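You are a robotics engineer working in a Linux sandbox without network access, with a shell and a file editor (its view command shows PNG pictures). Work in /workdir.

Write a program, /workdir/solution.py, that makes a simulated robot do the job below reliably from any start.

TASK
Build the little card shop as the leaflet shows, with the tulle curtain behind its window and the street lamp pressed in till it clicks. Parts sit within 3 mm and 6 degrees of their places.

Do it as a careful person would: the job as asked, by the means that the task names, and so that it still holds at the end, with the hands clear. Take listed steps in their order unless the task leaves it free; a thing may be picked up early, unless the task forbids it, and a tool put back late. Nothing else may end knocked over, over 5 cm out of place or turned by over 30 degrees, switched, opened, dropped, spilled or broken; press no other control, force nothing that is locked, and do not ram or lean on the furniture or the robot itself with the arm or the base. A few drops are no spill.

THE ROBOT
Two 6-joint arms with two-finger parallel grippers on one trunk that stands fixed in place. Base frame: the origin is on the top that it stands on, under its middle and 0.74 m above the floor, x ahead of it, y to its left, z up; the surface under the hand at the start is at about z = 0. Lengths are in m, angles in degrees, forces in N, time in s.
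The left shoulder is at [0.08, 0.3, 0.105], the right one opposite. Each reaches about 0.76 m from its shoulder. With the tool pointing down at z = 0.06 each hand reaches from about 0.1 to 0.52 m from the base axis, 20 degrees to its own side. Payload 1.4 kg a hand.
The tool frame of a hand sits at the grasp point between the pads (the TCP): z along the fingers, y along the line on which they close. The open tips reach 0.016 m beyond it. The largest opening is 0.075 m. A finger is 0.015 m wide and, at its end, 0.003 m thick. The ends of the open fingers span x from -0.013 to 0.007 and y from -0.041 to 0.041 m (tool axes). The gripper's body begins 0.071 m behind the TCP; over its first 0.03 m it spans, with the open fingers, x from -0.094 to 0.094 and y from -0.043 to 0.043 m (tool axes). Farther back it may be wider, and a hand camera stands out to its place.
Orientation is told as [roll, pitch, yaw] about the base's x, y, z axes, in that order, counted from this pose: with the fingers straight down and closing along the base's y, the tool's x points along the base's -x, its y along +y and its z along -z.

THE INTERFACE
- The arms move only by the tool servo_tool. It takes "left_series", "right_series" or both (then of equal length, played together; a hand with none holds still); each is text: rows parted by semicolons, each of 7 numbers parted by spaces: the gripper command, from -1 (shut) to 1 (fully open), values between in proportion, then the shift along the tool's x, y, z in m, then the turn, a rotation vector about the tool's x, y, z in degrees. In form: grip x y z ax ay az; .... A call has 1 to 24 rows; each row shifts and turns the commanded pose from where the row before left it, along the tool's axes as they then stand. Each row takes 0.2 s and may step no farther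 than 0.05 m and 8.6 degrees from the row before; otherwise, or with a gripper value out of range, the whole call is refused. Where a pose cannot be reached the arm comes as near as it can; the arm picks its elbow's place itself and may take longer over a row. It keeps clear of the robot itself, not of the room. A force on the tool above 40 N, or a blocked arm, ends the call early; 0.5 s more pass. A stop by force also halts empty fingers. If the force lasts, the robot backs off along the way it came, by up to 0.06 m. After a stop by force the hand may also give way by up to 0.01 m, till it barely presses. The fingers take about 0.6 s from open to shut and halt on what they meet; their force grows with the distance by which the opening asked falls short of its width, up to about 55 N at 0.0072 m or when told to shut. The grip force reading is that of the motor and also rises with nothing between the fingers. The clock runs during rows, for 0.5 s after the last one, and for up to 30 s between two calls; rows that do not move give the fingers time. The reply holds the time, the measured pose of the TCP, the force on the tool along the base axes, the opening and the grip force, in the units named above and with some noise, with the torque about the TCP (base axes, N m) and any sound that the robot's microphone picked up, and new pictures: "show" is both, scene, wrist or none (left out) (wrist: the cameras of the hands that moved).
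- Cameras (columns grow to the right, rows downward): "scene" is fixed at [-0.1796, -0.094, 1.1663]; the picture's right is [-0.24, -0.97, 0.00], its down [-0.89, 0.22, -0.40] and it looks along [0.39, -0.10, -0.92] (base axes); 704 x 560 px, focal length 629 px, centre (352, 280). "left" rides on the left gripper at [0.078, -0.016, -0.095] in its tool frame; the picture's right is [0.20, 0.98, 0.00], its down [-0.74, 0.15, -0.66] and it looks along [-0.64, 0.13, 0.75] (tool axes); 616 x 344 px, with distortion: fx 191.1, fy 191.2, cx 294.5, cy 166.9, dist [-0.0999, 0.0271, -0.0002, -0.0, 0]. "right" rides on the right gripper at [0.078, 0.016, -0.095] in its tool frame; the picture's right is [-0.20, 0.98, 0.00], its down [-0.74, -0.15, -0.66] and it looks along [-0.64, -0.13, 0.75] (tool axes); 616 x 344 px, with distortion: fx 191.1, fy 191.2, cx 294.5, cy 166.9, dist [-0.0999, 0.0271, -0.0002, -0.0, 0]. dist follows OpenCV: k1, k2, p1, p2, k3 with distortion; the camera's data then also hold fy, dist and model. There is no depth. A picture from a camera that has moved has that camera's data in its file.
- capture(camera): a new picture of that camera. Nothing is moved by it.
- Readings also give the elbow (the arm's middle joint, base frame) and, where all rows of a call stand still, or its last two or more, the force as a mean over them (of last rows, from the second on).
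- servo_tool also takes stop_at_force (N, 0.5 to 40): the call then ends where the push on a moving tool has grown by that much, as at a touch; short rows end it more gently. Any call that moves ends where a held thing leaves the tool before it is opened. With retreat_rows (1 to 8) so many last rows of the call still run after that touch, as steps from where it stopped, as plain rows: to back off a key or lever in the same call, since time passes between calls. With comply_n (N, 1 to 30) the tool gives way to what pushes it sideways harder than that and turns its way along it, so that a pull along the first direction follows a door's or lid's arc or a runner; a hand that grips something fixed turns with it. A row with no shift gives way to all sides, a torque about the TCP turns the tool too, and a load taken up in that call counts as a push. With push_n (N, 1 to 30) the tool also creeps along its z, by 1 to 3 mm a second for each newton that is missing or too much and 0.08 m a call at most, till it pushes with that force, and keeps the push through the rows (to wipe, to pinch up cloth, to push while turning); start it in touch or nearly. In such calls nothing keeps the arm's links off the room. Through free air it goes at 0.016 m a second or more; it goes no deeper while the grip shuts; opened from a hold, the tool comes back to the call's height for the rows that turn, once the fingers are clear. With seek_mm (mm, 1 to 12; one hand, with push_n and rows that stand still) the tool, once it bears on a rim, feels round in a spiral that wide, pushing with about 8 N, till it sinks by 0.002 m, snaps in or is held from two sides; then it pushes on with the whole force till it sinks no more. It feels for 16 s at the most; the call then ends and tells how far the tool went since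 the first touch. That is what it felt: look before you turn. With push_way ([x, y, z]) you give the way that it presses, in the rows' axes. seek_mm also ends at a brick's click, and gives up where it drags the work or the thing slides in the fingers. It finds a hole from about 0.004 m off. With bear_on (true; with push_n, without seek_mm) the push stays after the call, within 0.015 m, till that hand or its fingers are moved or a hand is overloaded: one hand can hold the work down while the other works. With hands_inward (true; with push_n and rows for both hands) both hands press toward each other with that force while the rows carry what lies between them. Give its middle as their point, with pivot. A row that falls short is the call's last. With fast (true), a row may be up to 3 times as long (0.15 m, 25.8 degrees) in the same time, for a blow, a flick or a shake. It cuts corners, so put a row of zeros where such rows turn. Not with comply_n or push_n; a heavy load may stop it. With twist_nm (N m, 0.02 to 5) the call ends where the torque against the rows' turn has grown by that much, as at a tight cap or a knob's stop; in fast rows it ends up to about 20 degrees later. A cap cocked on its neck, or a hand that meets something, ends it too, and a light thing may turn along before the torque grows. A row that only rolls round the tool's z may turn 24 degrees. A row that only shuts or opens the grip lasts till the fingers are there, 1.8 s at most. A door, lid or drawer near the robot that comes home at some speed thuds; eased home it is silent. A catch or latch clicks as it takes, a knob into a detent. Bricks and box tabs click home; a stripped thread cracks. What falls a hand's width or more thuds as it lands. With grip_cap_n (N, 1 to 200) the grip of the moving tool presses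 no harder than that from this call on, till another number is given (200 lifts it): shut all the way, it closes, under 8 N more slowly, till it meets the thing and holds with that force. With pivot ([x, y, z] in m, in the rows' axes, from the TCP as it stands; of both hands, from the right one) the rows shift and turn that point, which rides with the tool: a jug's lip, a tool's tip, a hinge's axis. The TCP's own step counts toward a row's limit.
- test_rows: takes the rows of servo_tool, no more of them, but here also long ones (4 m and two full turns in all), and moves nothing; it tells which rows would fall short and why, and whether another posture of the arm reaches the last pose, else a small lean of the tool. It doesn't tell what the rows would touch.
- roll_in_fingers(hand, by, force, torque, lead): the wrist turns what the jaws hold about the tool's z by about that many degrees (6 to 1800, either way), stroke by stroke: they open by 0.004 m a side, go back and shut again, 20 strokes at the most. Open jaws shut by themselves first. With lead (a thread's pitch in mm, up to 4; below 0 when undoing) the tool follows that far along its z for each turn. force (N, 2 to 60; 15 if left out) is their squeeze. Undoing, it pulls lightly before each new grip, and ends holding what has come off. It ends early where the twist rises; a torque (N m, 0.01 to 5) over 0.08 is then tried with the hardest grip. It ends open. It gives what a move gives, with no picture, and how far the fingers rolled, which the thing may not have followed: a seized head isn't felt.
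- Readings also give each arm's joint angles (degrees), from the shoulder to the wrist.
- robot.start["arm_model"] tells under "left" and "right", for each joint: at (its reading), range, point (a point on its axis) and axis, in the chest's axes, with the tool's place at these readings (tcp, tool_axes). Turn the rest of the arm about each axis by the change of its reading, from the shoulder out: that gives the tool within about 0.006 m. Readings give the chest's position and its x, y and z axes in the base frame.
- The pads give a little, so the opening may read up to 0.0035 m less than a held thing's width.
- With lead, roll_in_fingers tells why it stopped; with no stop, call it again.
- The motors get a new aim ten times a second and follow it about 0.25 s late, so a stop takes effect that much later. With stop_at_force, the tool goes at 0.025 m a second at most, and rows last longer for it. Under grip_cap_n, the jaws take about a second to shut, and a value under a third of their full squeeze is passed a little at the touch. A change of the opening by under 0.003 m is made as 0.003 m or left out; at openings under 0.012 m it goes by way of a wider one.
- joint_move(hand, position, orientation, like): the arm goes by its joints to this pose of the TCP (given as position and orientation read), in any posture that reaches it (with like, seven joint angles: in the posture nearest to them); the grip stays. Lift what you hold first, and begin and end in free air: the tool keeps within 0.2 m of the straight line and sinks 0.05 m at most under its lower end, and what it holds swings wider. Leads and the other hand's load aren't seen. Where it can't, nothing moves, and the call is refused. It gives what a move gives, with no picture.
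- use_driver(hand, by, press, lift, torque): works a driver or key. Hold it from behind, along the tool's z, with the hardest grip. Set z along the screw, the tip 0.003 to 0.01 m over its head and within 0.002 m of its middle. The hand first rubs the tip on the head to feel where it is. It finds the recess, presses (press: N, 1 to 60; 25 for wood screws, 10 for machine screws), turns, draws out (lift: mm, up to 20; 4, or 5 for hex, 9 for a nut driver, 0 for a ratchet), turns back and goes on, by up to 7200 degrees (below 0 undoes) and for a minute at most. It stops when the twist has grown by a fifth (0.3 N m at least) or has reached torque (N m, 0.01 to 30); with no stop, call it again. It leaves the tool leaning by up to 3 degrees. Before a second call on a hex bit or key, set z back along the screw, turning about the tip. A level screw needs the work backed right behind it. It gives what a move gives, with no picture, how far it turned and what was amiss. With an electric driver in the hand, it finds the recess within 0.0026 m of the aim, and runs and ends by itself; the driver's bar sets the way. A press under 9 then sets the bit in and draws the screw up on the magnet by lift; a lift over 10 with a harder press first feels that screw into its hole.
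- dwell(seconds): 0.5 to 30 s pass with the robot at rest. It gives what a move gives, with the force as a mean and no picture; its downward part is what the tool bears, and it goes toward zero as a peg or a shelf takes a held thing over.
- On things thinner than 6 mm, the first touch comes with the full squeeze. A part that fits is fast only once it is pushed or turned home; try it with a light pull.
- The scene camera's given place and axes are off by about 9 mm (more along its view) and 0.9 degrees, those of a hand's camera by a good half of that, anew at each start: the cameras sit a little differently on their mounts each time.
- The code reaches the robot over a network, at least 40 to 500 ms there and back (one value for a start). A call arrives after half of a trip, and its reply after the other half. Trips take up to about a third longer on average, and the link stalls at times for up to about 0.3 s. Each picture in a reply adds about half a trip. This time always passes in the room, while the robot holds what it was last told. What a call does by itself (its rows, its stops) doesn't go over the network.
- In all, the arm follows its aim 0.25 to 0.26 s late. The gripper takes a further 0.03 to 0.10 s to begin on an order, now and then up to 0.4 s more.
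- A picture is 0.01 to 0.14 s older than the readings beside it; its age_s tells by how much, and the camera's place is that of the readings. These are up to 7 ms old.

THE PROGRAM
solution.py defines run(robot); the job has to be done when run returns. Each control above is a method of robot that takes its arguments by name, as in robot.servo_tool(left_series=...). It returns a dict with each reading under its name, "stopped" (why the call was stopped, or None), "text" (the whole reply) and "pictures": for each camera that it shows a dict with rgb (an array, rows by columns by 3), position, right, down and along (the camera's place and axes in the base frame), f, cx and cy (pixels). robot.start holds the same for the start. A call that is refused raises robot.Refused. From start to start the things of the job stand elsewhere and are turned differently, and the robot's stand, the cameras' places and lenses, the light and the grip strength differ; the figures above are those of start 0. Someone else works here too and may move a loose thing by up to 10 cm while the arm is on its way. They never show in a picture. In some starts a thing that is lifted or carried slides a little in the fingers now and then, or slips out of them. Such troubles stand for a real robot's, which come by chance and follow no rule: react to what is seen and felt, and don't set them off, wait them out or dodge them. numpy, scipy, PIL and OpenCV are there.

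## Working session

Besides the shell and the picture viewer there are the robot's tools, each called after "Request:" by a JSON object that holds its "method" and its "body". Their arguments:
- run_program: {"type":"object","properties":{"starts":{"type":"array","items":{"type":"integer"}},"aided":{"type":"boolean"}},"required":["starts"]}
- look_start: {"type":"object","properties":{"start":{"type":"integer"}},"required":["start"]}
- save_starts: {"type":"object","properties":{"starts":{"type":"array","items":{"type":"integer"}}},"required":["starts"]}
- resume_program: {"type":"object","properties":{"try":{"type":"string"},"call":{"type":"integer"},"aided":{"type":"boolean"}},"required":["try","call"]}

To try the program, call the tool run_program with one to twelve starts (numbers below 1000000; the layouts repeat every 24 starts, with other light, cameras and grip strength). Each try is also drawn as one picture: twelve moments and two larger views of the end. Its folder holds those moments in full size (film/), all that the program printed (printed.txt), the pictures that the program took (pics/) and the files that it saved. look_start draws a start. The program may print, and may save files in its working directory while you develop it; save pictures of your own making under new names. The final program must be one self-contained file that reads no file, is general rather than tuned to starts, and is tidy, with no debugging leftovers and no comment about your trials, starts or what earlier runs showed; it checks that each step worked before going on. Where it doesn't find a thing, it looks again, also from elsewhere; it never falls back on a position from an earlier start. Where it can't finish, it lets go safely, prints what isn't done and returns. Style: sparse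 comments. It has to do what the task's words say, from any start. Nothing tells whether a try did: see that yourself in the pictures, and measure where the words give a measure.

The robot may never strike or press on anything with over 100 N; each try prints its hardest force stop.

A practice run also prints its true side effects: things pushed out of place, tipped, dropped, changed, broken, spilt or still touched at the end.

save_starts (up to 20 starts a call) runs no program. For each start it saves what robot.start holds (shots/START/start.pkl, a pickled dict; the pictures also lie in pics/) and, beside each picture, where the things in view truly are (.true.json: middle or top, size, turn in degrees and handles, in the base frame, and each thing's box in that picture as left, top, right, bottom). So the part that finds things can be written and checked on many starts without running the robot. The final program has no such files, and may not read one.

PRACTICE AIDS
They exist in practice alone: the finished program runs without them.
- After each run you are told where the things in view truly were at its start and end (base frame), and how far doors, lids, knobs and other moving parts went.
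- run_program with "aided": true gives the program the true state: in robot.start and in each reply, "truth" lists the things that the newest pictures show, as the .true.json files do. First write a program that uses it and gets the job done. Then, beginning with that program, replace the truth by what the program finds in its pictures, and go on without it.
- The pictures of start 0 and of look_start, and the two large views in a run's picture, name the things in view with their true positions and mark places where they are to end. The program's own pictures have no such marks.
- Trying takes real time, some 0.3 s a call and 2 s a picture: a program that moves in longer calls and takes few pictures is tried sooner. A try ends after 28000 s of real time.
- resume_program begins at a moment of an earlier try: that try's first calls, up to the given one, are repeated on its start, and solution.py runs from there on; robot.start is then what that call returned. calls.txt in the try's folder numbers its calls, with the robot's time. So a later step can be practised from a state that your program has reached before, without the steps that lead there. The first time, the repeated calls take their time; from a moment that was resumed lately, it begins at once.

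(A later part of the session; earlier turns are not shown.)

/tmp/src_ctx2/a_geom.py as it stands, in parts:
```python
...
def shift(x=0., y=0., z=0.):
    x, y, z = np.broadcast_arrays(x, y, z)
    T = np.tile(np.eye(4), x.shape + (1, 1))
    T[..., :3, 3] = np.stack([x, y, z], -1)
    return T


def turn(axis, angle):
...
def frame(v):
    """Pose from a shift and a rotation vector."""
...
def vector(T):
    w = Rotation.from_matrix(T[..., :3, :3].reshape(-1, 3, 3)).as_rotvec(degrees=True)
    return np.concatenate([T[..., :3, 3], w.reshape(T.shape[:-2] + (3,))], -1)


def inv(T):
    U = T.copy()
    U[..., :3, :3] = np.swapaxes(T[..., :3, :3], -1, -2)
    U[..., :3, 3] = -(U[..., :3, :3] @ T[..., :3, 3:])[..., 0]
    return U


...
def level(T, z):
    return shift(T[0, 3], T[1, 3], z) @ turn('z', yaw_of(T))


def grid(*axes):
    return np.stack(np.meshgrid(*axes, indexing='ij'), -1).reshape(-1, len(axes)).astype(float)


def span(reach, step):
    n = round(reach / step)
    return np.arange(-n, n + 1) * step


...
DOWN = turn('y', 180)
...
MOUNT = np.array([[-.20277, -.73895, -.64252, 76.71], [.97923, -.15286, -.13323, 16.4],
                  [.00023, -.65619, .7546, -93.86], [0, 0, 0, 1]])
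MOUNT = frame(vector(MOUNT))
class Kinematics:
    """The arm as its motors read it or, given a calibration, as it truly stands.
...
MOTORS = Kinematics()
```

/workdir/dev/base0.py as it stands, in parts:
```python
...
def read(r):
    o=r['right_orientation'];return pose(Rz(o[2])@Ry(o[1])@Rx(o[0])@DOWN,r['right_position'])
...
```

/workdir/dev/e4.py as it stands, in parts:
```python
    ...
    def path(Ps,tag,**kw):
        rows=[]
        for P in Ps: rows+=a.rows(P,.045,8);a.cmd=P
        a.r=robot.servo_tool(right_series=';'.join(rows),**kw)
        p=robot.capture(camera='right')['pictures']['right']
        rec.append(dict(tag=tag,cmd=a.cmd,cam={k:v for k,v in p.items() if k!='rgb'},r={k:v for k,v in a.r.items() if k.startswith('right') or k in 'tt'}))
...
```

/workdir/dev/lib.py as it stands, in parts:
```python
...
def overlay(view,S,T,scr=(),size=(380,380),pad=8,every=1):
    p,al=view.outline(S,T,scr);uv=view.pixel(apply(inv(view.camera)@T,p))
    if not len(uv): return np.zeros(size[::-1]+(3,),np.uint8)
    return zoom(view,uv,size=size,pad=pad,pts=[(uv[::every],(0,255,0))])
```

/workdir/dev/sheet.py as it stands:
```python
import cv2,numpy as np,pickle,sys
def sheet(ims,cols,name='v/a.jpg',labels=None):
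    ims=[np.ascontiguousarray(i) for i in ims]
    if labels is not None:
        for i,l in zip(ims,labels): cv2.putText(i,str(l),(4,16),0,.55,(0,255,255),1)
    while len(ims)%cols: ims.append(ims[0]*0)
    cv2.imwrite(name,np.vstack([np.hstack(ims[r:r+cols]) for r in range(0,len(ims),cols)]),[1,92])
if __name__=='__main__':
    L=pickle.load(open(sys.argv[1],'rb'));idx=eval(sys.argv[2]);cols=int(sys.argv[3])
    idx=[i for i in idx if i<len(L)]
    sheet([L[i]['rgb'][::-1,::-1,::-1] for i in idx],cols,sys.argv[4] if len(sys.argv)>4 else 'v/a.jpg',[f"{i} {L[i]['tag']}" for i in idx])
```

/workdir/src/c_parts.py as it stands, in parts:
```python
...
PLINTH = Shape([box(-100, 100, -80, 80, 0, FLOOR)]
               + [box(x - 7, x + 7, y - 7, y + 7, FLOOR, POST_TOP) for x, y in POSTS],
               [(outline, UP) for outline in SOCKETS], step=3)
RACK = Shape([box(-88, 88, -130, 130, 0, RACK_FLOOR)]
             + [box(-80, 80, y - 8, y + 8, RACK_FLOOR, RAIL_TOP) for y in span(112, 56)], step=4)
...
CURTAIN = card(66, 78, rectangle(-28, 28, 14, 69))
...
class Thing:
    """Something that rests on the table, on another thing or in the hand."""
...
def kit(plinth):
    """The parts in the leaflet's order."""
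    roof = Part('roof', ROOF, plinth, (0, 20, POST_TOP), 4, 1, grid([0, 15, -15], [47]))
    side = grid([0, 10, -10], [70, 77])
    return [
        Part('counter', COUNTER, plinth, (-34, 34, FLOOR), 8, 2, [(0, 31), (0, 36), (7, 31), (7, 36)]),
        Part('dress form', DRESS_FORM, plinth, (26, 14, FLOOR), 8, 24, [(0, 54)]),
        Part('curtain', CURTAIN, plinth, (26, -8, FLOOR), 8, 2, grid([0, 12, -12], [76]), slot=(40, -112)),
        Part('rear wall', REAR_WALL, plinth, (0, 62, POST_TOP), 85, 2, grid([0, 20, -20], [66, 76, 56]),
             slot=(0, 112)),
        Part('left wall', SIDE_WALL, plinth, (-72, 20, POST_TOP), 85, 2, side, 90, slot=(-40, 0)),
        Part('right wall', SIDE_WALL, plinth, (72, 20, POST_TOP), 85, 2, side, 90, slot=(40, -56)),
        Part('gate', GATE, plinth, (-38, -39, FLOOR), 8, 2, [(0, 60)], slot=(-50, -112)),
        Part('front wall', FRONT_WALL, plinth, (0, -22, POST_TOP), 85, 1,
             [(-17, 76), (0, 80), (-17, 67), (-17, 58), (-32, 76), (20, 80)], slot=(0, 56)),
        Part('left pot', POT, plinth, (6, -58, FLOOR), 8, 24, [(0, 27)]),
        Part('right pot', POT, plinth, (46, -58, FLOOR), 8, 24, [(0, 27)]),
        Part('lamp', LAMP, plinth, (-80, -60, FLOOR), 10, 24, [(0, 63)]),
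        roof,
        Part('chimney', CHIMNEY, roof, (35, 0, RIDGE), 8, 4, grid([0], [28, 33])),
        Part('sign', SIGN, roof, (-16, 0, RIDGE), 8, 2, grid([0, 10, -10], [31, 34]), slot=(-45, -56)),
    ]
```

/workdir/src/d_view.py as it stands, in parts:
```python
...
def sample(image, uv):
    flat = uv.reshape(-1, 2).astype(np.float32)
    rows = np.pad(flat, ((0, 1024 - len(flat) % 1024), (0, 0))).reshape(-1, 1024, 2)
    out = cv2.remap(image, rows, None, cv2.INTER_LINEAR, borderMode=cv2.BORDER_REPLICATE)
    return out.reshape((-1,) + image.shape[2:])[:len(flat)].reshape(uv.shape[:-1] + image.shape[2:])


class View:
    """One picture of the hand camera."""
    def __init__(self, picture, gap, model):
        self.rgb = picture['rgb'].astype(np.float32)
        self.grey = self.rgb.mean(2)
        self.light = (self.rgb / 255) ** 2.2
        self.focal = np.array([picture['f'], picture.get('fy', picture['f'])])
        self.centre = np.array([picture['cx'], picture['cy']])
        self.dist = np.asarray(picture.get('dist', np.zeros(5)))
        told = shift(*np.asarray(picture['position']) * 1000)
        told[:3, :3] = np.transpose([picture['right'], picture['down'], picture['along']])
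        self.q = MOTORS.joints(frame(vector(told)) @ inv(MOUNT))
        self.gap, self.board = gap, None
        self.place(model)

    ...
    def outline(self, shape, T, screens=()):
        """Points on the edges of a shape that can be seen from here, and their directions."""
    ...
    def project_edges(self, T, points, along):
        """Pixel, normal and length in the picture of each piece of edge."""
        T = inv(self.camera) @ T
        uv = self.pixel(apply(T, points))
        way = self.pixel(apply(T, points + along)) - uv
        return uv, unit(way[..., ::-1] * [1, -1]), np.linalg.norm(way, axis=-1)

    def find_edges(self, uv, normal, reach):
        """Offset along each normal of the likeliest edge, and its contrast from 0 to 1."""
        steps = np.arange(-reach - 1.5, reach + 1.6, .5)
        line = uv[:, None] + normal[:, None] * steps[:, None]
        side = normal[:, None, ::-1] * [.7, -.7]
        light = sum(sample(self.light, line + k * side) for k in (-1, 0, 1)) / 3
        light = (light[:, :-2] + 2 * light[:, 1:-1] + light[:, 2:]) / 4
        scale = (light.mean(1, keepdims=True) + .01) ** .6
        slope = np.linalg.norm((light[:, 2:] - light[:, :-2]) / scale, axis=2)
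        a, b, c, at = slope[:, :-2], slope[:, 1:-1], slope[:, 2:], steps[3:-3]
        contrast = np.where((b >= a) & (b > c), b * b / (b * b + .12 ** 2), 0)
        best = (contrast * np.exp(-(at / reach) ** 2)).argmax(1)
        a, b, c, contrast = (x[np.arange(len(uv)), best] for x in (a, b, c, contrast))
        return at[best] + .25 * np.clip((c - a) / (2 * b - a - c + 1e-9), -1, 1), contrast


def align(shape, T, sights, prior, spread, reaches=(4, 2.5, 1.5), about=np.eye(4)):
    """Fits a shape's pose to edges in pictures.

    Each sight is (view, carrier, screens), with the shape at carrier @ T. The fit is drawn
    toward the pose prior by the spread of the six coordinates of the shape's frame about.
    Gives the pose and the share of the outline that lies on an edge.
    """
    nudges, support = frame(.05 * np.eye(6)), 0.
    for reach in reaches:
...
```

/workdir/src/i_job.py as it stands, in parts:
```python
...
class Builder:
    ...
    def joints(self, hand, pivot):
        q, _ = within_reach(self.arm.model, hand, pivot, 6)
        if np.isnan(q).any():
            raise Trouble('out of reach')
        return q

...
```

View /workdir/v/a.jpg

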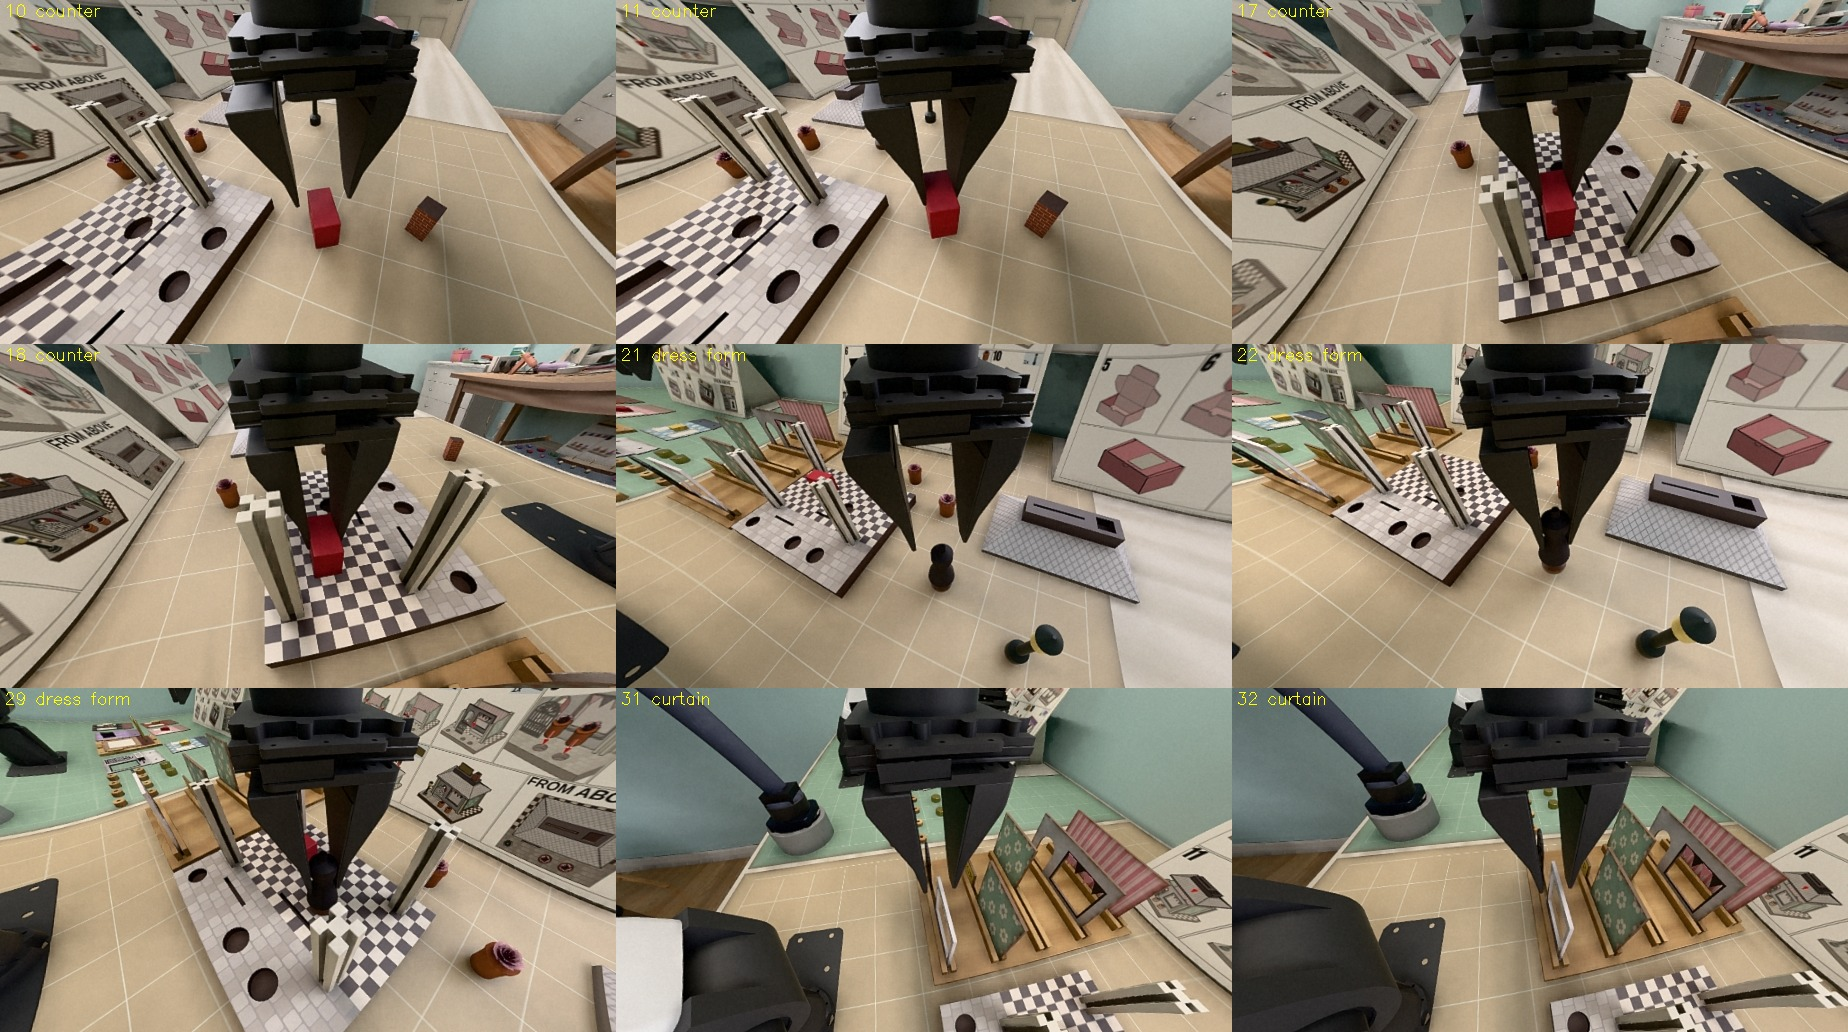

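View /workdir/runs/010_start7/film.png

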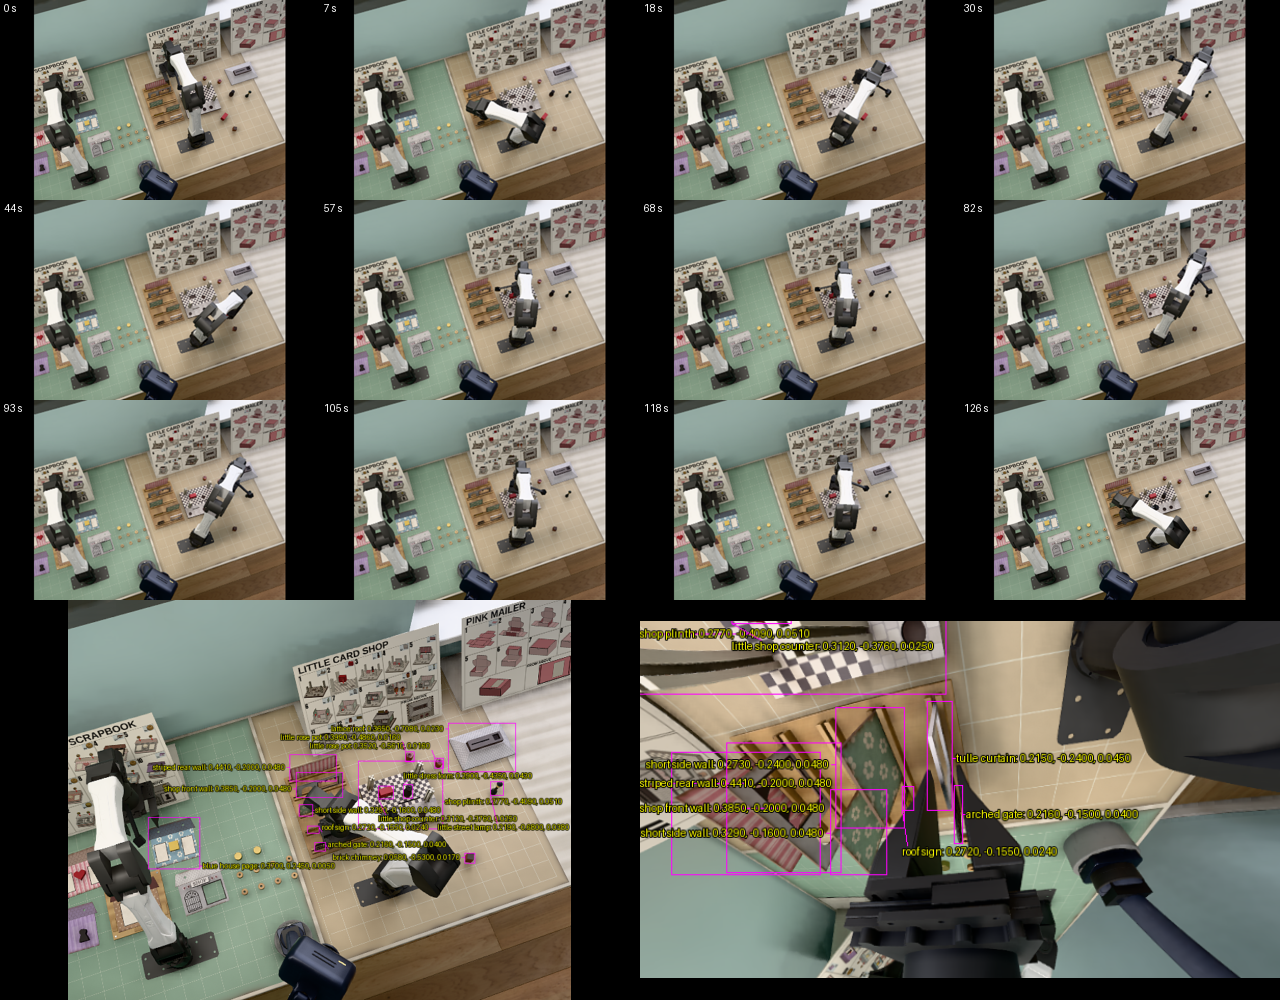

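```bash
cd /workdir && cat > dev/rl.py <<'E'
from lib import *
def load(run):
    L=pickle.load(open(glob.glob(f'/workdir/runs/{run}*/log.pkl')[0],'rb'))
    class Lazy(dict):
        def __missing__(s,i):
            p=L[i];v=View(p,p['gap']*1000,Kinematics(p['model']));v.p=p;s[i]=v;return v
    return L,Lazy()
_pl=Thing('plinth',PLINTH);KIT={p.name:p for p in kit(_pl)};SH={n:p.shape for n,p in KIT.items()};SH.update(plinth=PLINTH,rack=RACK)
def scr(v,*but): return [v.fingers]+[(SH[n],T) for n,(T,_) in v.p['things'].items() if n not in but]
E
cat > /tmp/t1.py <<'E'
import sys;sys.path.insert(0,'/workdir/dev')
from rl import *
L,V=load('010');ims=[]
for i in (31,32):
    v=V[i];T=L[i]['things']['curtain'][0];print(vector(T),v.hand[:3,3]);ims.append(overlay(v,CURTAIN,T,scr(v,'curtain'),size=(600,600),pad=25))
T2,s=align(CURTAIN,T,[(V[i],np.eye(4),scr(V[i],'curtain')) for i in (31,32)],level(T,6),(4,3,.4,1.5,.2,2));print(vector(inv(T)@T2),s)
ims.append(overlay(v,CURTAIN,T2,scr(v,'curtain'),size=(600,600),pad=25))
sheet(ims,3)
E
python /tmp/t1.py
```

```text
[ 221.5  -241.13    6.      0.      0.    -89.51] [ 217.88 -239.74  129.89]
[ 224.15 -243.07    6.      2.85   -2.82  -89.88] [ 217.26 -241.66  109.11]
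[-1.03  0.5   0.05  0.39 -0.01  0.32] 0.5365536581395542
```

View /workdir/v/a.jpg

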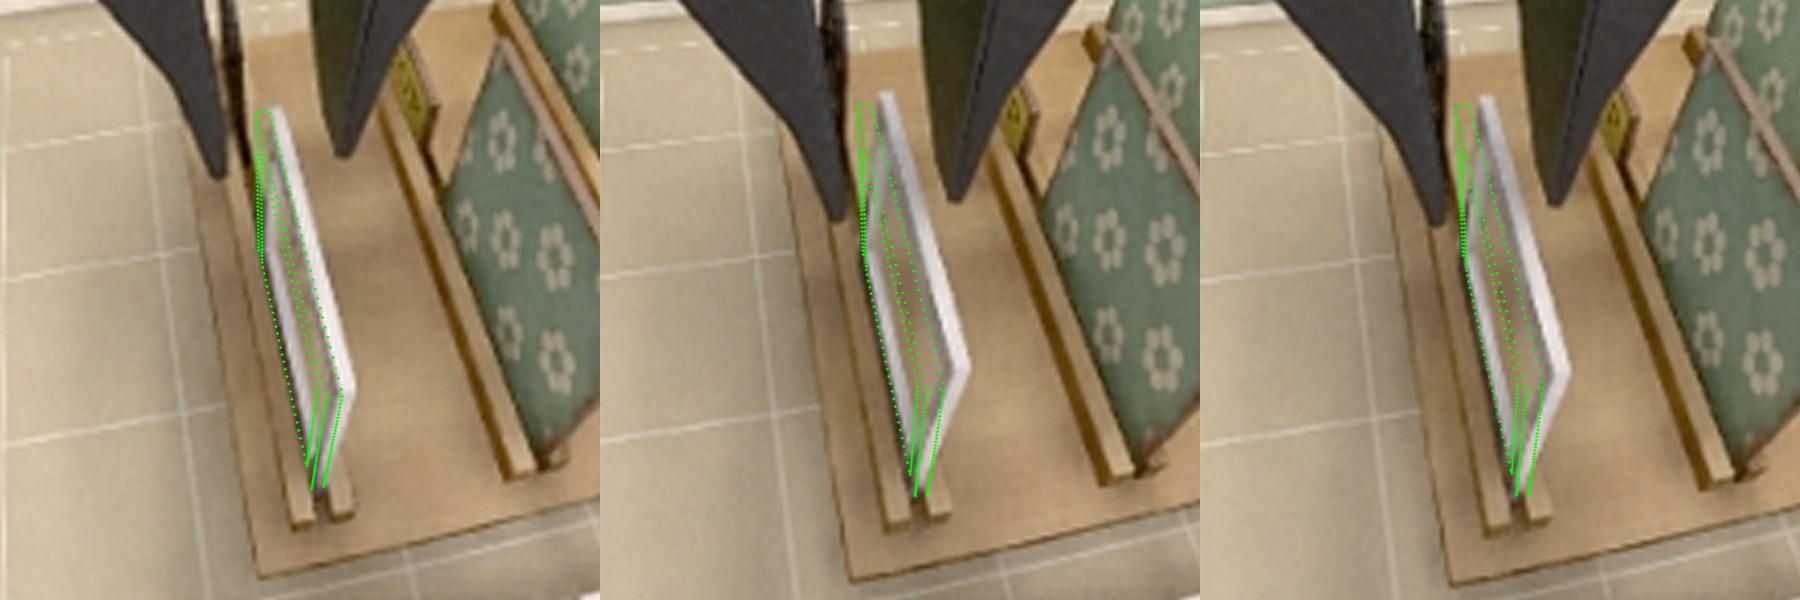

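```bash
cd /workdir && cat dev/e4.py | head -50; head -c 4500 runs/007_start7/printed.txt
```

```text
MOUNT=np.array([[-0.20277, -0.73895, -0.64252, 0.07671], [0.97923, -0.15286, -0.13323, 0.0164], [0.00023, -0.65619, 0.7546, -0.09386], [0.0, 0.0, 0.0, 1.0]])
def run(robot):
    a=Arm(robot);rng=np.random.default_rng(1)
    T=pose(Ry(-3)@DOWN,[.30,-.36,.15]);a.go(T,still=3)
    q0,m=ik(T);rec=[]
    def path(Ps,tag,**kw):
        rows=[]
        for P in Ps: rows+=a.rows(P,.045,8);a.cmd=P
        a.r=robot.servo_tool(right_series=';'.join(rows),**kw)
        p=robot.capture(camera='right')['pictures']['right']
        rec.append(dict(tag=tag,cmd=a.cmd,cam={k:v for k,v in p.items() if k!='rgb'},r={k:v for k,v in a.r.items() if k.startswith('right') or k in 'tt'}))
    e=np.eye(6)
    for i in range(24): path([fk(q0+e[0]*(.3+.05*i))],'j1')
    for i in range(16): path([fk(q0+e[0]*1.45+e[5]*(.5+.05*i))],'j6')
    for i in range(24): path([pose(T[:3,:3],T[:3,3]-[0,0,.003+.0003*i])],'z')
    F=np.array([.2,.45,.42,.27,.4,.33])
    for k in range(12):
        qt=q0+rng.uniform(-.6,.6,6)
        path([fk(qt+F*A*(-1)**i) for i,A in enumerate(np.linspace(3,.6,22))]+[fk(qt)],'dither')
    for k in range(12):
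        qt=q0+rng.uniform(-.6,.6,6)
        path([fk(qt+F*A*(-1)**(i//2)) for i,A in enumerate(np.linspace(2.2,.6,22))]+[fk(qt)],'dither2')
    for k in range(10):
        qt=q0+rng.uniform(-.3,.3,6)
        path([fk(qt+3*np.array([1,-1,-1,1,1,1])*s) for s in [1,1,1]+list(np.linspace(1,0,16))],'slow')
    for k in range(10):
        qt=q0+rng.uniform(-.3,.3,6)
        path([fk(qt+3*np.array([1,-1,-1,1,1,1])*s) for s in [1,1,1]+list(np.linspace(1,0,3))],'quick')
    for k in range(8):
        path([fk(q0+3*np.array([1,-1,-1,1,1,1])*s) for s in [1,1,1]+list(np.linspace(1,0,8))],'same')
    pickle.dump(rec,open('log.pkl','wb'))
```

```bash
cd /workdir && cat > /tmp/t2.py <<'E'
import sys;sys.path.insert(0,'/workdir/dev')
from lib import *
R=pickle.load(open('runs/007_start7/log.pkl','rb'))
def rq(r):
    roll,pitch,yaw=r['right_orientation'];return MOTORS.joints(shift(*np.asarray(r['right_position'])*1000)@turn('z',yaw)@turn('y',pitch)@turn('x',roll)@DOWN)
def cq(p):
    told=shift(*np.asarray(p['position'])*1000);told[:3,:3]=np.transpose([p['right'],p['down'],p['along']]);return MOTORS.joints(frame(vector(told))@inv(MOUNT))
q0=None
for x in R:
    C=x['cmd'].copy();C[:3,3]*=1000;a=MOTORS.joints(C);q=cq(x['cam'])
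    if q0 is None: q0=a
    if x['tag'] in('j1','j6','z','dither','same'): print(x['tag'],a-q0,q-q0,q-a,rq(x['r'])-q)
print(R[0]['r'])
E
python /tmp/t2.py | awk 'NR<=20 || (NR>24&&NR<=36) || NR>40'
```

```text
j1 [0. 0. 0. 0. 0. 0.] [ 0.22  0.6  -0.39  0.11  0.28  0.57] [ 0.22  0.6  -0.39  0.11  0.28  0.57] [-0.05  0.03 -0.03  0.02  0.02 -0.09]
j1 [ 0.05 -0.    0.    0.    0.   -0.  ] [ 0.2   0.6  -0.37  0.09  0.27  0.55] [ 0.15  0.6  -0.37  0.09  0.27  0.55] [-0.04  0.03 -0.03  0.02  0.03 -0.09]
j1 [ 0.1  0.   0.   0.   0.  -0. ] [ 0.15  0.61 -0.38  0.09  0.27  0.53] [ 0.05  0.61 -0.38  0.09  0.27  0.53] [-0.04  0.01 -0.01  0.02  0.03 -0.04]
j1 [ 0.15 -0.    0.    0.    0.   -0.  ] [ 0.15  0.61 -0.38  0.09  0.27  0.53] [-0.    0.61 -0.38  0.09  0.27  0.53] [-0.04  0.01 -0.01  0.02  0.03 -0.04]
j1 [ 0.2  0.   0.   0.   0.  -0. ] [ 0.15  0.61 -0.38  0.09  0.27  0.53] [-0.05  0.61 -0.38  0.09  0.27  0.53] [-0.04  0.01 -0.01  0.02  0.03 -0.04]
j1 [ 0.25 -0.    0.    0.    0.   -0.  ] [-0.06  0.37 -0.3  -0.    0.04  0.1 ] [-0.31  0.37 -0.3  -0.    0.04  0.1 ] [ 0.03  0.09 -0.04  0.05  0.11  0.17]
j1 [ 0.3 -0.   0.   0.   0.  -0. ] [ 0.12  0.39 -0.33  0.13  0.13  0.13] [-0.18  0.39 -0.33  0.13  0.13  0.13] [ 0.02 -0.01  0.03 -0.04  0.02  0.01]
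j1 [ 0.35 -0.    0.    0.    0.   -0.  ] [ 0.12  0.39 -0.33  0.13  0.13  0.13] [-0.23  0.39 -0.33  0.13  0.13  0.13] [ 0.02 -0.01  0.03 -0.04  0.02  0.01]
j1 [ 0.4  0.   0.   0.   0.  -0. ] [ 0.21  0.46 -0.38  0.1   0.12  0.18] [-0.19  0.46 -0.38  0.1   0.12  0.18] [-0.03 -0.06  0.09 -0.04  0.03  0.  ]
j1 [ 0.45 -0.    0.    0.    0.   -0.  ] [ 0.21  0.46 -0.38  0.1   0.12  0.18] [-0.24  0.46 -0.38  0.1   0.12  0.18] [-0.03 -0.06  0.09 -0.04  0.03  0.  ]
j1 [ 0.5 -0.   0.   0.   0.  -0. ] [ 0.42  0.41 -0.3   0.09  0.12  0.17] [-0.08  0.41 -0.3   0.09  0.12  0.17] [-0.04 -0.01  0.01 -0.02  0.02  0.  ]
j1 [ 0.55 -0.    0.    0.    0.   -0.  ] [ 0.42  0.41 -0.3   0.09  0.12  0.17] [-0.13  0.41 -0.3   0.09  0.12  0.17] [-0.04 -0.01  0.01 -0.02  0.02  0.  ]
j1 [ 0.6 -0.   0.   0.   0.   0. ] [ 0.42  0.41 -0.3   0.09  0.12  0.17] [-0.18  0.41 -0.3   0.09  0.12  0.17] [-0.04 -0.01  0.01 -0.02  0.02  0.  ]
j1 [ 0.65 -0.    0.    0.    0.   -0.  ] [ 0.42  0.41 -0.3   0.09  0.12  0.17] [-0.23  0.41 -0.3   0.09  0.12  0.17] [-0.04 -0.01  0.01 -0.02  0.02  0.  ]
j1 [ 0.7 -0.   0.   0.   0.  -0. ] [ 0.68  0.4  -0.28  0.1   0.14  0.15] [-0.02  0.4  -0.28  0.1   0.14  0.15] [-0.01  0.06 -0.06  0.05  0.03  0.01]
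j1 [ 0.75 -0.    0.    0.    0.    0.  ] [ 0.68  0.4  -0.28  0.1   0.14  0.15] [-0.07  0.4  -0.28  0.1   0.14  0.15] [-0.01 -0.05  0.02 -0.01  0.01  0.02]
j1 [ 0.8 -0.   0.   0.   0.  -0. ] [ 0.71  0.4  -0.28  0.1   0.14  0.15] [-0.09  0.4  -0.28  0.1   0.14  0.15] [-0.01 -0.03 -0.01 -0.01  0.01  0.04]
j1 [ 0.85 -0.    0.    0.    0.   -0.  ] [ 0.71  0.4  -0.28  0.1   0.14  0.15] [-0.14  0.4  -0.28  0.1   0.14  0.15] [-0.01 -0.03 -0.01 -0.01  0.01  0.04]
j1 [ 0.9 -0.   0.   0.   0.  -0. ] [ 0.71  0.4  -0.28  0.1   0.14  0.15] [-0.19  0.4  -0.28  0.1   0.14  0.15] [-0.01 -0.03 -0.01 -0.01  0.01  0.04]
j1 [ 0.95  0.    0.    0.    0.   -0.  ] [ 0.71  0.4  -0.28  0.1   0.14  0.15] [-0.24  0.4  -0.28  0.1   0.14  0.15] [-0.01 -0.03 -0.01 -0.01  0.01  0.04]
j6 [1.15 0.   0.   0.   0.   0.5 ] [ 0.99  0.45 -0.32  0.11  0.14  0.17] [-0.16  0.45 -0.32  0.11  0.14 -0.33] [-0.02  0.04 -0.07  0.07  0.03 -0.  ]
j6 [1.15 0.   0.   0.   0.   0.55] [ 0.99  0.45 -0.32  0.11  0.14  0.17] [-0.16  0.45 -0.32  0.11  0.14 -0.38] [-0.02  0.04 -0.07  0.07  0.03 -0.  ]
j6 [1.15 0.   0.   0.   0.   0.6 ] [ 0.99  0.45 -0.32  0.11  0.14  0.17] [-0.16  0.45 -0.32  0.11  0.14 -0.43] [-0.02  0.04 -0.07  0.07  0.03 -0.  ]
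j6 [1.15 0.   0.   0.   0.   0.65] [ 0.99  0.45 -0.32  0.11  0.14  0.17] [-0.16  0.45 -0.32  0.11  0.14 -0.48] [-0.02  0.04 -0.07  0.07  0.03 -0.  ]
j6 [1.15 0.   0.   0.   0.   0.7 ] [ 0.97  0.45 -0.35  0.13  0.12  0.53] [-0.18  0.45 -0.35  0.13  0.12 -0.17] [-0.01 -0.05  0.06 -0.06  0.04  0.02]
j6 [1.15 0.   0.   0.   0.   0.75] [ 0.97  0.45 -0.35  0.13  0.12  0.53] [-0.18  0.45 -0.35  0.13  0.12 -0.22] [-0.02 -0.05  0.06 -0.06  0.04  0.02]
j6 [1.15 0.   0.   0.   0.   0.8 ] [ 0.97  0.45 -0.35  0.13  0.12  0.53] [-0.18  0.45 -0.35  0.13  0.12 -0.27] [-0.02 -0.05  0.06 -0.06  0.04  0.02]
j6 [1.15 0.   0.   0.   0.   0.85] [ 0.99  0.43 -0.33  0.18  0.12  0.54] [-0.16  0.43 -0.33  0.18  0.12 -0.31] [-0.01  0.01 -0.02 -0.01  0.07  0.04]
j6 [1.15 0.   0.   0.   0.   0.9 ] [ 0.99  0.43 -0.33  0.18  0.12  0.54] [-0.16  0.43 -0.33  0.18  0.12 -0.36] [-0.01  0.01 -0.02 -0.01  0.07  0.04]
j6 [1.15 0.   0.   0.   0.   0.95] [ 0.99  0.43 -0.33  0.18  0.12  0.54] [-0.16  0.43 -0.33  0.18  0.12 -0.41] [-0.01  0.01 -0.02 -0.01  0.07  0.04]
j6 [1.15 0.   0.   0.   0.   1.  ] [ 0.99  0.43 -0.33  0.18  0.12  0.54] [-0.16  0.43 -0.33  0.18  0.12 -0.46] [-0.01  0.01 -0.02 -0.01  0.07  0.04]
j6 [1.15 0.   0.   0.   0.   1.05] [ 0.99  0.43 -0.33  0.18  0.12  0.54] [-0.16  0.43 -0.33  0.18  0.12 -0.51] [-0.01  0.01 -0.02 -0.01  0.07  0.04]
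z [-0.3  -0.06  0.74 -0.69  0.    0.  ] [-0.07  0.39  0.33 -0.54  0.15  0.14] [ 0.23  0.44 -0.41  0.15  0.15  0.14] [ 0.01 -0.01 -0.16  0.05  0.07 -0.  ]
z [-0.3  -0.06  0.82 -0.75  0.    0.  ] [-0.07  0.4   0.33 -0.53  0.15  0.13] [ 0.23  0.46 -0.49  0.23  0.15  0.13] [-0.01  0.03 -0.03 -0.02 -0.   -0.01]
z [-0.3  -0.07  0.89 -0.82  0.    0.  ] [-0.07  0.4   0.33 -0.53  0.15  0.13] [ 0.23  0.47 -0.56  0.3   0.15  0.13] [-0.01  0.03 -0.03 -0.02 -0.   -0.01]
z [-0.3  -0.07  0.96 -0.89  0.    0.  ] [-0.08  0.39  0.39 -0.66  0.15  0.12] [ 0.22  0.47 -0.58  0.23  0.15  0.12] [-0.01  0.02 -0.   -0.06 -0.03 -0.01]
z [-0.3  -0.08  1.04 -0.96  0.    0.  ] [-0.08  0.39  0.39 -0.66  0.15  0.12] [ 0.22  0.47 -0.65  0.3   0.15  0.12] [-0.01  0.02 -0.   -0.06 -0.03 -0.01]
z [-0.3  -0.08  1.11 -1.03  0.    0.  ] [-0.08  0.39  0.39 -0.66  0.15  0.12] [ 0.22  0.48 -0.72  0.37  0.15  0.12] [-0.01  0.02 -0.   -0.06 -0.03 -0.01]
z [-0.3  -0.09  1.18 -1.1   0.    0.  ] [-0.07  0.41  0.37 -0.71  0.15  0.13] [ 0.23  0.5  -0.81  0.39  0.15  0.13] [ 0.04  0.01  0.01 -0.04  0.07  0.04]
z [-0.3  -0.09  1.26 -1.16  0.    0.  ] [-0.07  0.41  0.37 -0.71  0.15  0.13] [ 0.23  0.5  -0.88  0.45  0.15  0.13] [ 0.04  0.01  0.01 -0.03  0.07  0.04]
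z [-0.3  -0.1   1.33 -1.23  0.    0.  ] [-0.07  0.41  0.37 -0.71  0.15  0.13] [ 0.23  0.51 -0.96  0.52  0.15  0.13] [ 0.04  0.01  0.01 -0.03  0.07  0.04]
z [-0.3 -0.1  1.4 -1.3  0.   0. ] [-0.06  0.43  0.81 -0.96  0.16  0.13] [ 0.24  0.53 -0.59  0.34  0.16  0.13] [-0.03  0.01 -0.02 -0.    0.01 -0.03]
z [-0.3  -0.11  1.48 -1.37  0.    0.  ] [-0.06  0.42  0.81 -0.97  0.16  0.13] [ 0.24  0.53 -0.66  0.4   0.16  0.13] [-0.03  0.02 -0.02  0.01  0.01 -0.03]
z [-0.3  -0.11  1.55 -1.44  0.    0.  ] [-0.06  0.42  0.81 -0.97  0.16  0.13] [ 0.24  0.53 -0.74  0.47  0.16  0.13] [-0.03  0.02 -0.02  0.01  0.01 -0.03]
z [-0.3  -0.11  1.62 -1.51  0.    0.  ] [-0.06  0.42  0.81 -0.97  0.16  0.13] [ 0.24  0.54 -0.81  0.54  0.16  0.13] [-0.03  0.02 -0.02  0.01  0.01 -0.03]
z [-0.3  -0.12  1.69 -1.58  0.    0.  ] [-0.09  0.44  0.9  -1.19  0.15  0.11] [ 0.21  0.56 -0.8   0.39  0.15  0.11] [-0.02  0.01 -0.02  0.03 -0.   -0.02]
z [-0.3  -0.12  1.77 -1.64  0.    0.  ] [-0.09  0.44  0.9  -1.19  0.15  0.11] [ 0.21  0.56 -0.87  0.45  0.15  0.11] [-0.02  0.01 -0.02  0.03 -0.   -0.02]
z [-0.3  -0.13  1.84 -1.71  0.    0.  ] [-0.07  0.44  0.89 -1.29  0.15  0.12] [ 0.23  0.57 -0.95  0.42  0.15  0.12] [ 0.02  0.01  0.02 -0.02  0.07  0.02]
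z [-0.3  -0.13  1.91 -1.78  0.    0.  ] [-0.08  0.45  1.26 -1.51  0.15  0.11] [ 0.22  0.58 -0.65  0.27  0.15  0.11] [-0.06 -0.03  0.02 -0.02 -0.01 -0.06]
z [-0.3  -0.14  1.98 -1.85  0.    0.  ] [-0.07  0.45  1.32 -1.67  0.15  0.12] [ 0.23  0.59 -0.66  0.18  0.15  0.12] [-0.04 -0.06  0.04 -0.03  0.07 -0.03]
z [-0.3  -0.14  2.06 -1.92  0.    0.  ] [-0.07  0.45  1.32 -1.67  0.15  0.12] [ 0.23  0.59 -0.73  0.25  0.15  0.12] [-0.04 -0.06  0.04 -0.03  0.07 -0.03]
z [-0.3  -0.14  2.13 -1.99  0.    0.  ] [-0.07  0.45  1.32 -1.67  0.15  0.12] [ 0.23  0.59 -0.81  0.32  0.15  0.12] [-0.04 -0.06  0.04 -0.03  0.07 -0.03]
z [-0.3  -0.15  2.2  -2.05  0.    0.  ] [-0.08  0.41  1.4  -1.78  0.14  0.12] [ 0.22  0.55 -0.8   0.27  0.14  0.12] [ 0.02  0.02 -0.03  0.04  0.08  0.02]
z [-0.3  -0.15  2.27 -2.12  0.    0.  ] [-0.08  0.41  1.4  -1.78  0.14  0.12] [ 0.22  0.56 -0.87  0.34  0.14  0.12] [ 0.02  0.02 -0.05  0.06  0.08  0.02]
z [-0.3  -0.15  2.34 -2.19  0.    0.  ] [-0.08  0.41  1.4  -1.78  0.14  0.12] [ 0.22  0.56 -0.94  0.41  0.14  0.12] [ 0.02  0.02 -0.05  0.06  0.08  0.02]
z [-0.3  -0.16  2.42 -2.26  0.    0.  ] [-0.07  0.4   1.6  -2.    0.13  0.12] [ 0.23  0.56 -0.81  0.26  0.13  0.12] [-0.01 -0.01 -0.02 -0.01  0.07  0.  ]
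dither [-0.29  0.54 -0.43  0.54 -0.23 -0.09] [-0.48  1.17 -1.    0.71 -0.34 -0.27] [-0.19  0.63 -0.57  0.18 -0.12 -0.18] [0.13 0.   0.01 0.   0.02 0.02]
dither [ 0.09 -0.11  0.06 -0.57  0.3   0.05] [ 0.14  0.25 -0.39 -0.34  0.29  0.2 ] [ 0.05  0.35 -0.45  0.23 -0.01  0.16] [ 0.04  0.04 -0.04  0.01  0.02 -0.01]
dither [-0.5   0.35 -0.24 -0.06 -0.44 -0.12] [-0.58  0.75 -0.45 -0.15 -0.48 -0.35] [-0.07  0.4  -0.21 -0.1  -0.04 -0.23] [ 0.01 -0.02  0.06 -0.1   0.07 -0.01]
dither [-0.66 -0.29  0.3  -0.26 -0.02  0.58] [-0.74  0.04 -0.23 -0.09 -0.01  0.38] [-0.09  0.32 -0.53  0.17  0.01 -0.2 ] [ 0.07 -0.08  0.08 -0.03  0.07  0.06]
dither [ 0.25  0.27  0.05 -0.27 -0.41  0.56] [ 0.2   0.72 -0.48 -0.   -0.3   0.48] [-0.05  0.45 -0.53  0.26  0.11 -0.09] [ 0.04 -0.03  0.05 -0.1   0.05 -0.03]
dither [-0.28 -0.46  0.15  0.33  0.14  0.5 ] [-0.46  0.05 -0.39  0.53  0.08  0.27] [-0.18  0.51 -0.54  0.2  -0.05 -0.23] [ 0.06 -0.11  0.16 -0.07  0.07  0.03]
dither [-0.85  0.03 -0.05 -0.53  0.17  0.42] [-0.98  0.62 -0.64 -0.25  0.09  0.23] [-0.13  0.59 -0.6   0.27 -0.08 -0.19] [-0.03 -0.07  0.04 -0.03  0.05 -0.04]
dither [-0.19 -0.29  0.41  0.01  0.01  0.3 ] [-0.29  0.11 -0.01  0.16 -0.02  0.16] [-0.11  0.39 -0.42  0.15 -0.03 -0.14] [-0.01 -0.11  0.11 -0.06  0.06 -0.06]
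dither [-0.72  0.38  0.22  0.34 -0.37  0.36] [-0.91  0.75 -0.47  0.7  -0.38  0.35] [-0.19  0.37 -0.69  0.35 -0.01 -0.01] [-0.   -0.04  0.06 -0.   -0.    0.03]
dither [-0.67 -0.5   0.43  0.43  0.45 -0.03] [-0.77  0.05  0.01  0.63  0.47 -0.14] [-0.1   0.55 -0.41  0.2   0.02 -0.1 ] [ 0.05 -0.01  0.01  0.02 -0.01  0.01]
dither [-0.57 -0.59  0.17  0.26  0.4  -0.26] [-0.47 -0.16 -0.41  0.52  0.45 -0.31] [ 0.1   0.43 -0.58  0.25  0.04 -0.05] [ 0.01 -0.09  0.1  -0.06  0.02 -0.05]
dither [-0.64  0.17  0.37  0.56 -0.42 -0.02] [-0.58  0.76 -0.38  0.68 -0.41 -0.08] [ 0.06  0.6  -0.75  0.12  0.01 -0.05] [ 0.   -0.06  0.05 -0.04  0.02 -0.01]
same [-0.3  0.   0.   0.   0.  -0. ] [ 0.07 -0.26 -1.33  0.76  0.9   0.35] [ 0.37 -0.26 -1.33  0.76  0.9   0.35] [ 0.   -0.02  0.07 -0.03  0.07  0.03]
same [-0.3  0.   0.   0.   0.  -0. ] [ 0.15  0.02 -1.38  0.77  0.62  0.5 ] [ 0.45  0.02 -1.38  0.77  0.62  0.5 ] [-0.03 -0.09  0.09 -0.05 -0.02 -0.07]
same [-0.3  0.   0.   0.   0.  -0. ] [ 0.17 -0.25 -1.06  0.6   0.68  0.37] [ 0.47 -0.25 -1.06  0.6   0.68  0.37] [-0.01 -0.01 -0.01 -0.02 -0.   -0.  ]
same [-0.3  0.   0.   0.   0.  -0. ] [ 0.05 -0.35 -0.96  0.55  0.74  0.39] [ 0.35 -0.35 -0.96  0.55  0.74  0.39] [ 0.05 -0.03  0.02 -0.01  0.03  0.03]
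same [-0.3  0.   0.   0.   0.  -0. ] [-0.02 -0.36 -0.99  0.67  0.59  0.41] [ 0.28 -0.36 -0.99  0.67  0.59  0.41] [ 0.09  0.03  0.02 -0.02  0.11  0.07]
same [-0.3  0.   0.   0.   0.  -0. ] [ 0.11 -0.29 -0.92  0.52  0.79  0.54] [ 0.41 -0.29 -0.92  0.52  0.79  0.54] [ 0.01 -0.03  0.05 -0.01  0.01 -0.02]
same [-0.3  0.   0.   0.   0.  -0. ] [ 0.19 -0.11 -0.91  0.46  0.67  0.33] [ 0.49 -0.11 -0.91  0.46  0.67  0.33] [ 0.09 -0.02  0.14 -0.11  0.05  0.05]
same [-0.3  0.   0.   0.   0.  -0. ] [ 0.25 -0.09 -1.13  0.57  0.63  0.48] [ 0.55 -0.09 -1.13  0.57  0.63  0.48] [-0.09  0.05 -0.02 -0.01 -0.03 -0.11]
{'t': 2.8, 'right_position': [0.3018, -0.3588, 0.1492], 'right_orientation': [-0.2, -2.6, 0.0], 'right_ft_force': [1.5, -1.1, 1.0], 'right_wrist_torque': [0.02, -0.02, 0.04], 'right_finger_gap': 0.0751, 'right_grip_force': 0.1, 'right_joint angles': [-11.8, 2.1, 0.0, 96.6, 78.7, 89.7, -11.7], 'right_elbow': [0.0891, -0.306, 0.369], "right joints allow a turn about the tool's z of": [140.0, -110.0]}
```

```bash
cd /workdir && python - <<'E'
s=open('src/d_view.py').read()
s=s.replace('''    def find_edges(self, uv, normal, reach):''','''    def edge_field(self, blur):
        """Each pixel's edge as a vector at twice its angle, of length 1 on a clear edge's crest."""
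        if blur not in self.fields:
            gy, gx = np.gradient(cv2.GaussianBlur(self.light ** .4, (0, 0), blur), axis=(0, 1))
            crest = cv2.dilate((gx * gx + gy * gy).sum(2), np.ones((2 * round(2 * blur) + 1,) * 2))
            field = np.dstack([(gx * gx - gy * gy).sum(2), 2 * (gx * gy).sum(2)])
            self.fields[blur] = field / (crest + (.025 / blur) ** 2)[..., None]
        return self.fields[blur]

    def find_edges(self, uv, normal, reach):''')
s=s.replace("self.gap, self.board = gap, None","self.gap, self.board, self.fields = gap, None, {}")
s=s.replace('''def align(''','''def score_poses(shape, T, poses, sights, blur=.7):
    """How well a shape's outline, as it shows at T, lies on edges at each of the poses near T."""
    score, total = np.zeros(len(poses)), 5.
    for view, carrier, screens in sights:
        points, along = view.outline(shape, carrier @ T, screens)
        k = slice(None, None, len(points) // 150 + 1)
        uv, normal, length = view.project_edges(carrier @ poses, points[k], along[k] * k.step)
        (a, b), (x, y) = np.moveaxis(sample(view.edge_field(blur), uv), -1, 0), np.moveaxis(normal, -1, 0)
        length = np.median(length, 0)
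        score += (a * (x * x - y * y) + 2 * b * x * y).clip(-.2) @ length
        total += length.sum()
    return score / total


def align(''')
open('src/d_view.py','w').write(s)
E
cat > /tmp/t1.py <<'E'
import sys;sys.path.insert(0,'/workdir/dev')
from rl import *
L,V=load('010');ims=[];I=np.eye(4)
R=L[31]['things']['rack'][0]
def sg(*but,ii=(31,32)): return [(V[i],I,scr(V[i],*but)) for i in ii]
t0=time.time()
g=grid(span(8,1),span(8,1),span(2,.5));P=R@shift(g[:,0],g[:,1])@turn('z',g[:,2]);s=score_poses(RACK,R,P,sg('rack'));print(g[s.argmax()],s.max(),np.sort(s)[-30::5],time.time()-t0)
R2,sup=align(RACK,P[s.argmax()],sg('rack'),R,(4,4,.3,.1,.1,2));print(vector(inv(R)@R2),sup)
ims.append(overlay(V[31],RACK,R2,scr(V[31],'rack'),size=(800,600),pad=5))
for n,p in KIT.items():
    if p.slot is None: continue
    T=R2@p.slot;g=grid(span(5,1),span(2,.5),span(3,.4));P=T@shift(g[:,0],g[:,1])@turn('x',g[:,2]);t0=time.time()
    s=score_poses(p.shape,T,P,sg(n));U,sup=align(p.shape,P[s.argmax()],sg(n),P[s.argmax()],(2,1,.3,1,.2,.5),(2,1.5))
    print(n,g[s.argmax()],'%.2f %.2f'%(s.max(),sup),vector(inv(T)@U),'%.2f'%(time.time()-t0))
    if n in('curtain','right wall','front wall'): ims.append(overlay(V[32],p.shape,U,scr(V[32],n),size=(800,600),pad=10))
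sheet(ims,2)
E
python /tmp/t1.py
```

```text
[ 0.   1.  -0.5] 0.4574002978680219 [0.4  0.4  0.4  0.41 0.42 0.43] 0.2466871738433838
[-0.13  0.89  0.44 -0.05 -0.04 -0.34] 0.739156624801354
curtain [ 0.   1.  -0.8] 0.53 0.75 [-0.1   0.9   0.12 -1.01  0.05  0.04] 0.12
rear wall [-5.  -1.  -3.2] 0.51 0.61 [-5.45 -1.03 -0.08 -3.69 -0.09  0.37] 0.10
left wall [-1.   2.  -0.4] 0.44 0.59 [-0.36  1.17 -0.02 -1.06  0.08  0.15] 0.08
right wall [ 0.   0.5 -1.2] 0.49 0.75 [ 0.12  0.29  0.15 -1.43  0.   -0.03] 0.08
gate [ 5.  -1.5  0. ] 0.59 0.65 [ 4.92 -1.27  0.01 -0.27 -0.   -0.03] 0.06
front wall [ 0.   1.  -1.2] 0.37 0.58 [-0.01  0.99  0.24 -1.09  0.05 -0.1 ] 0.12
sign [ 1.  -0.5  1.2] 0.42 0.51 [ 0.79  0.18  0.05  0.85 -0.01  0.05] 0.05
```

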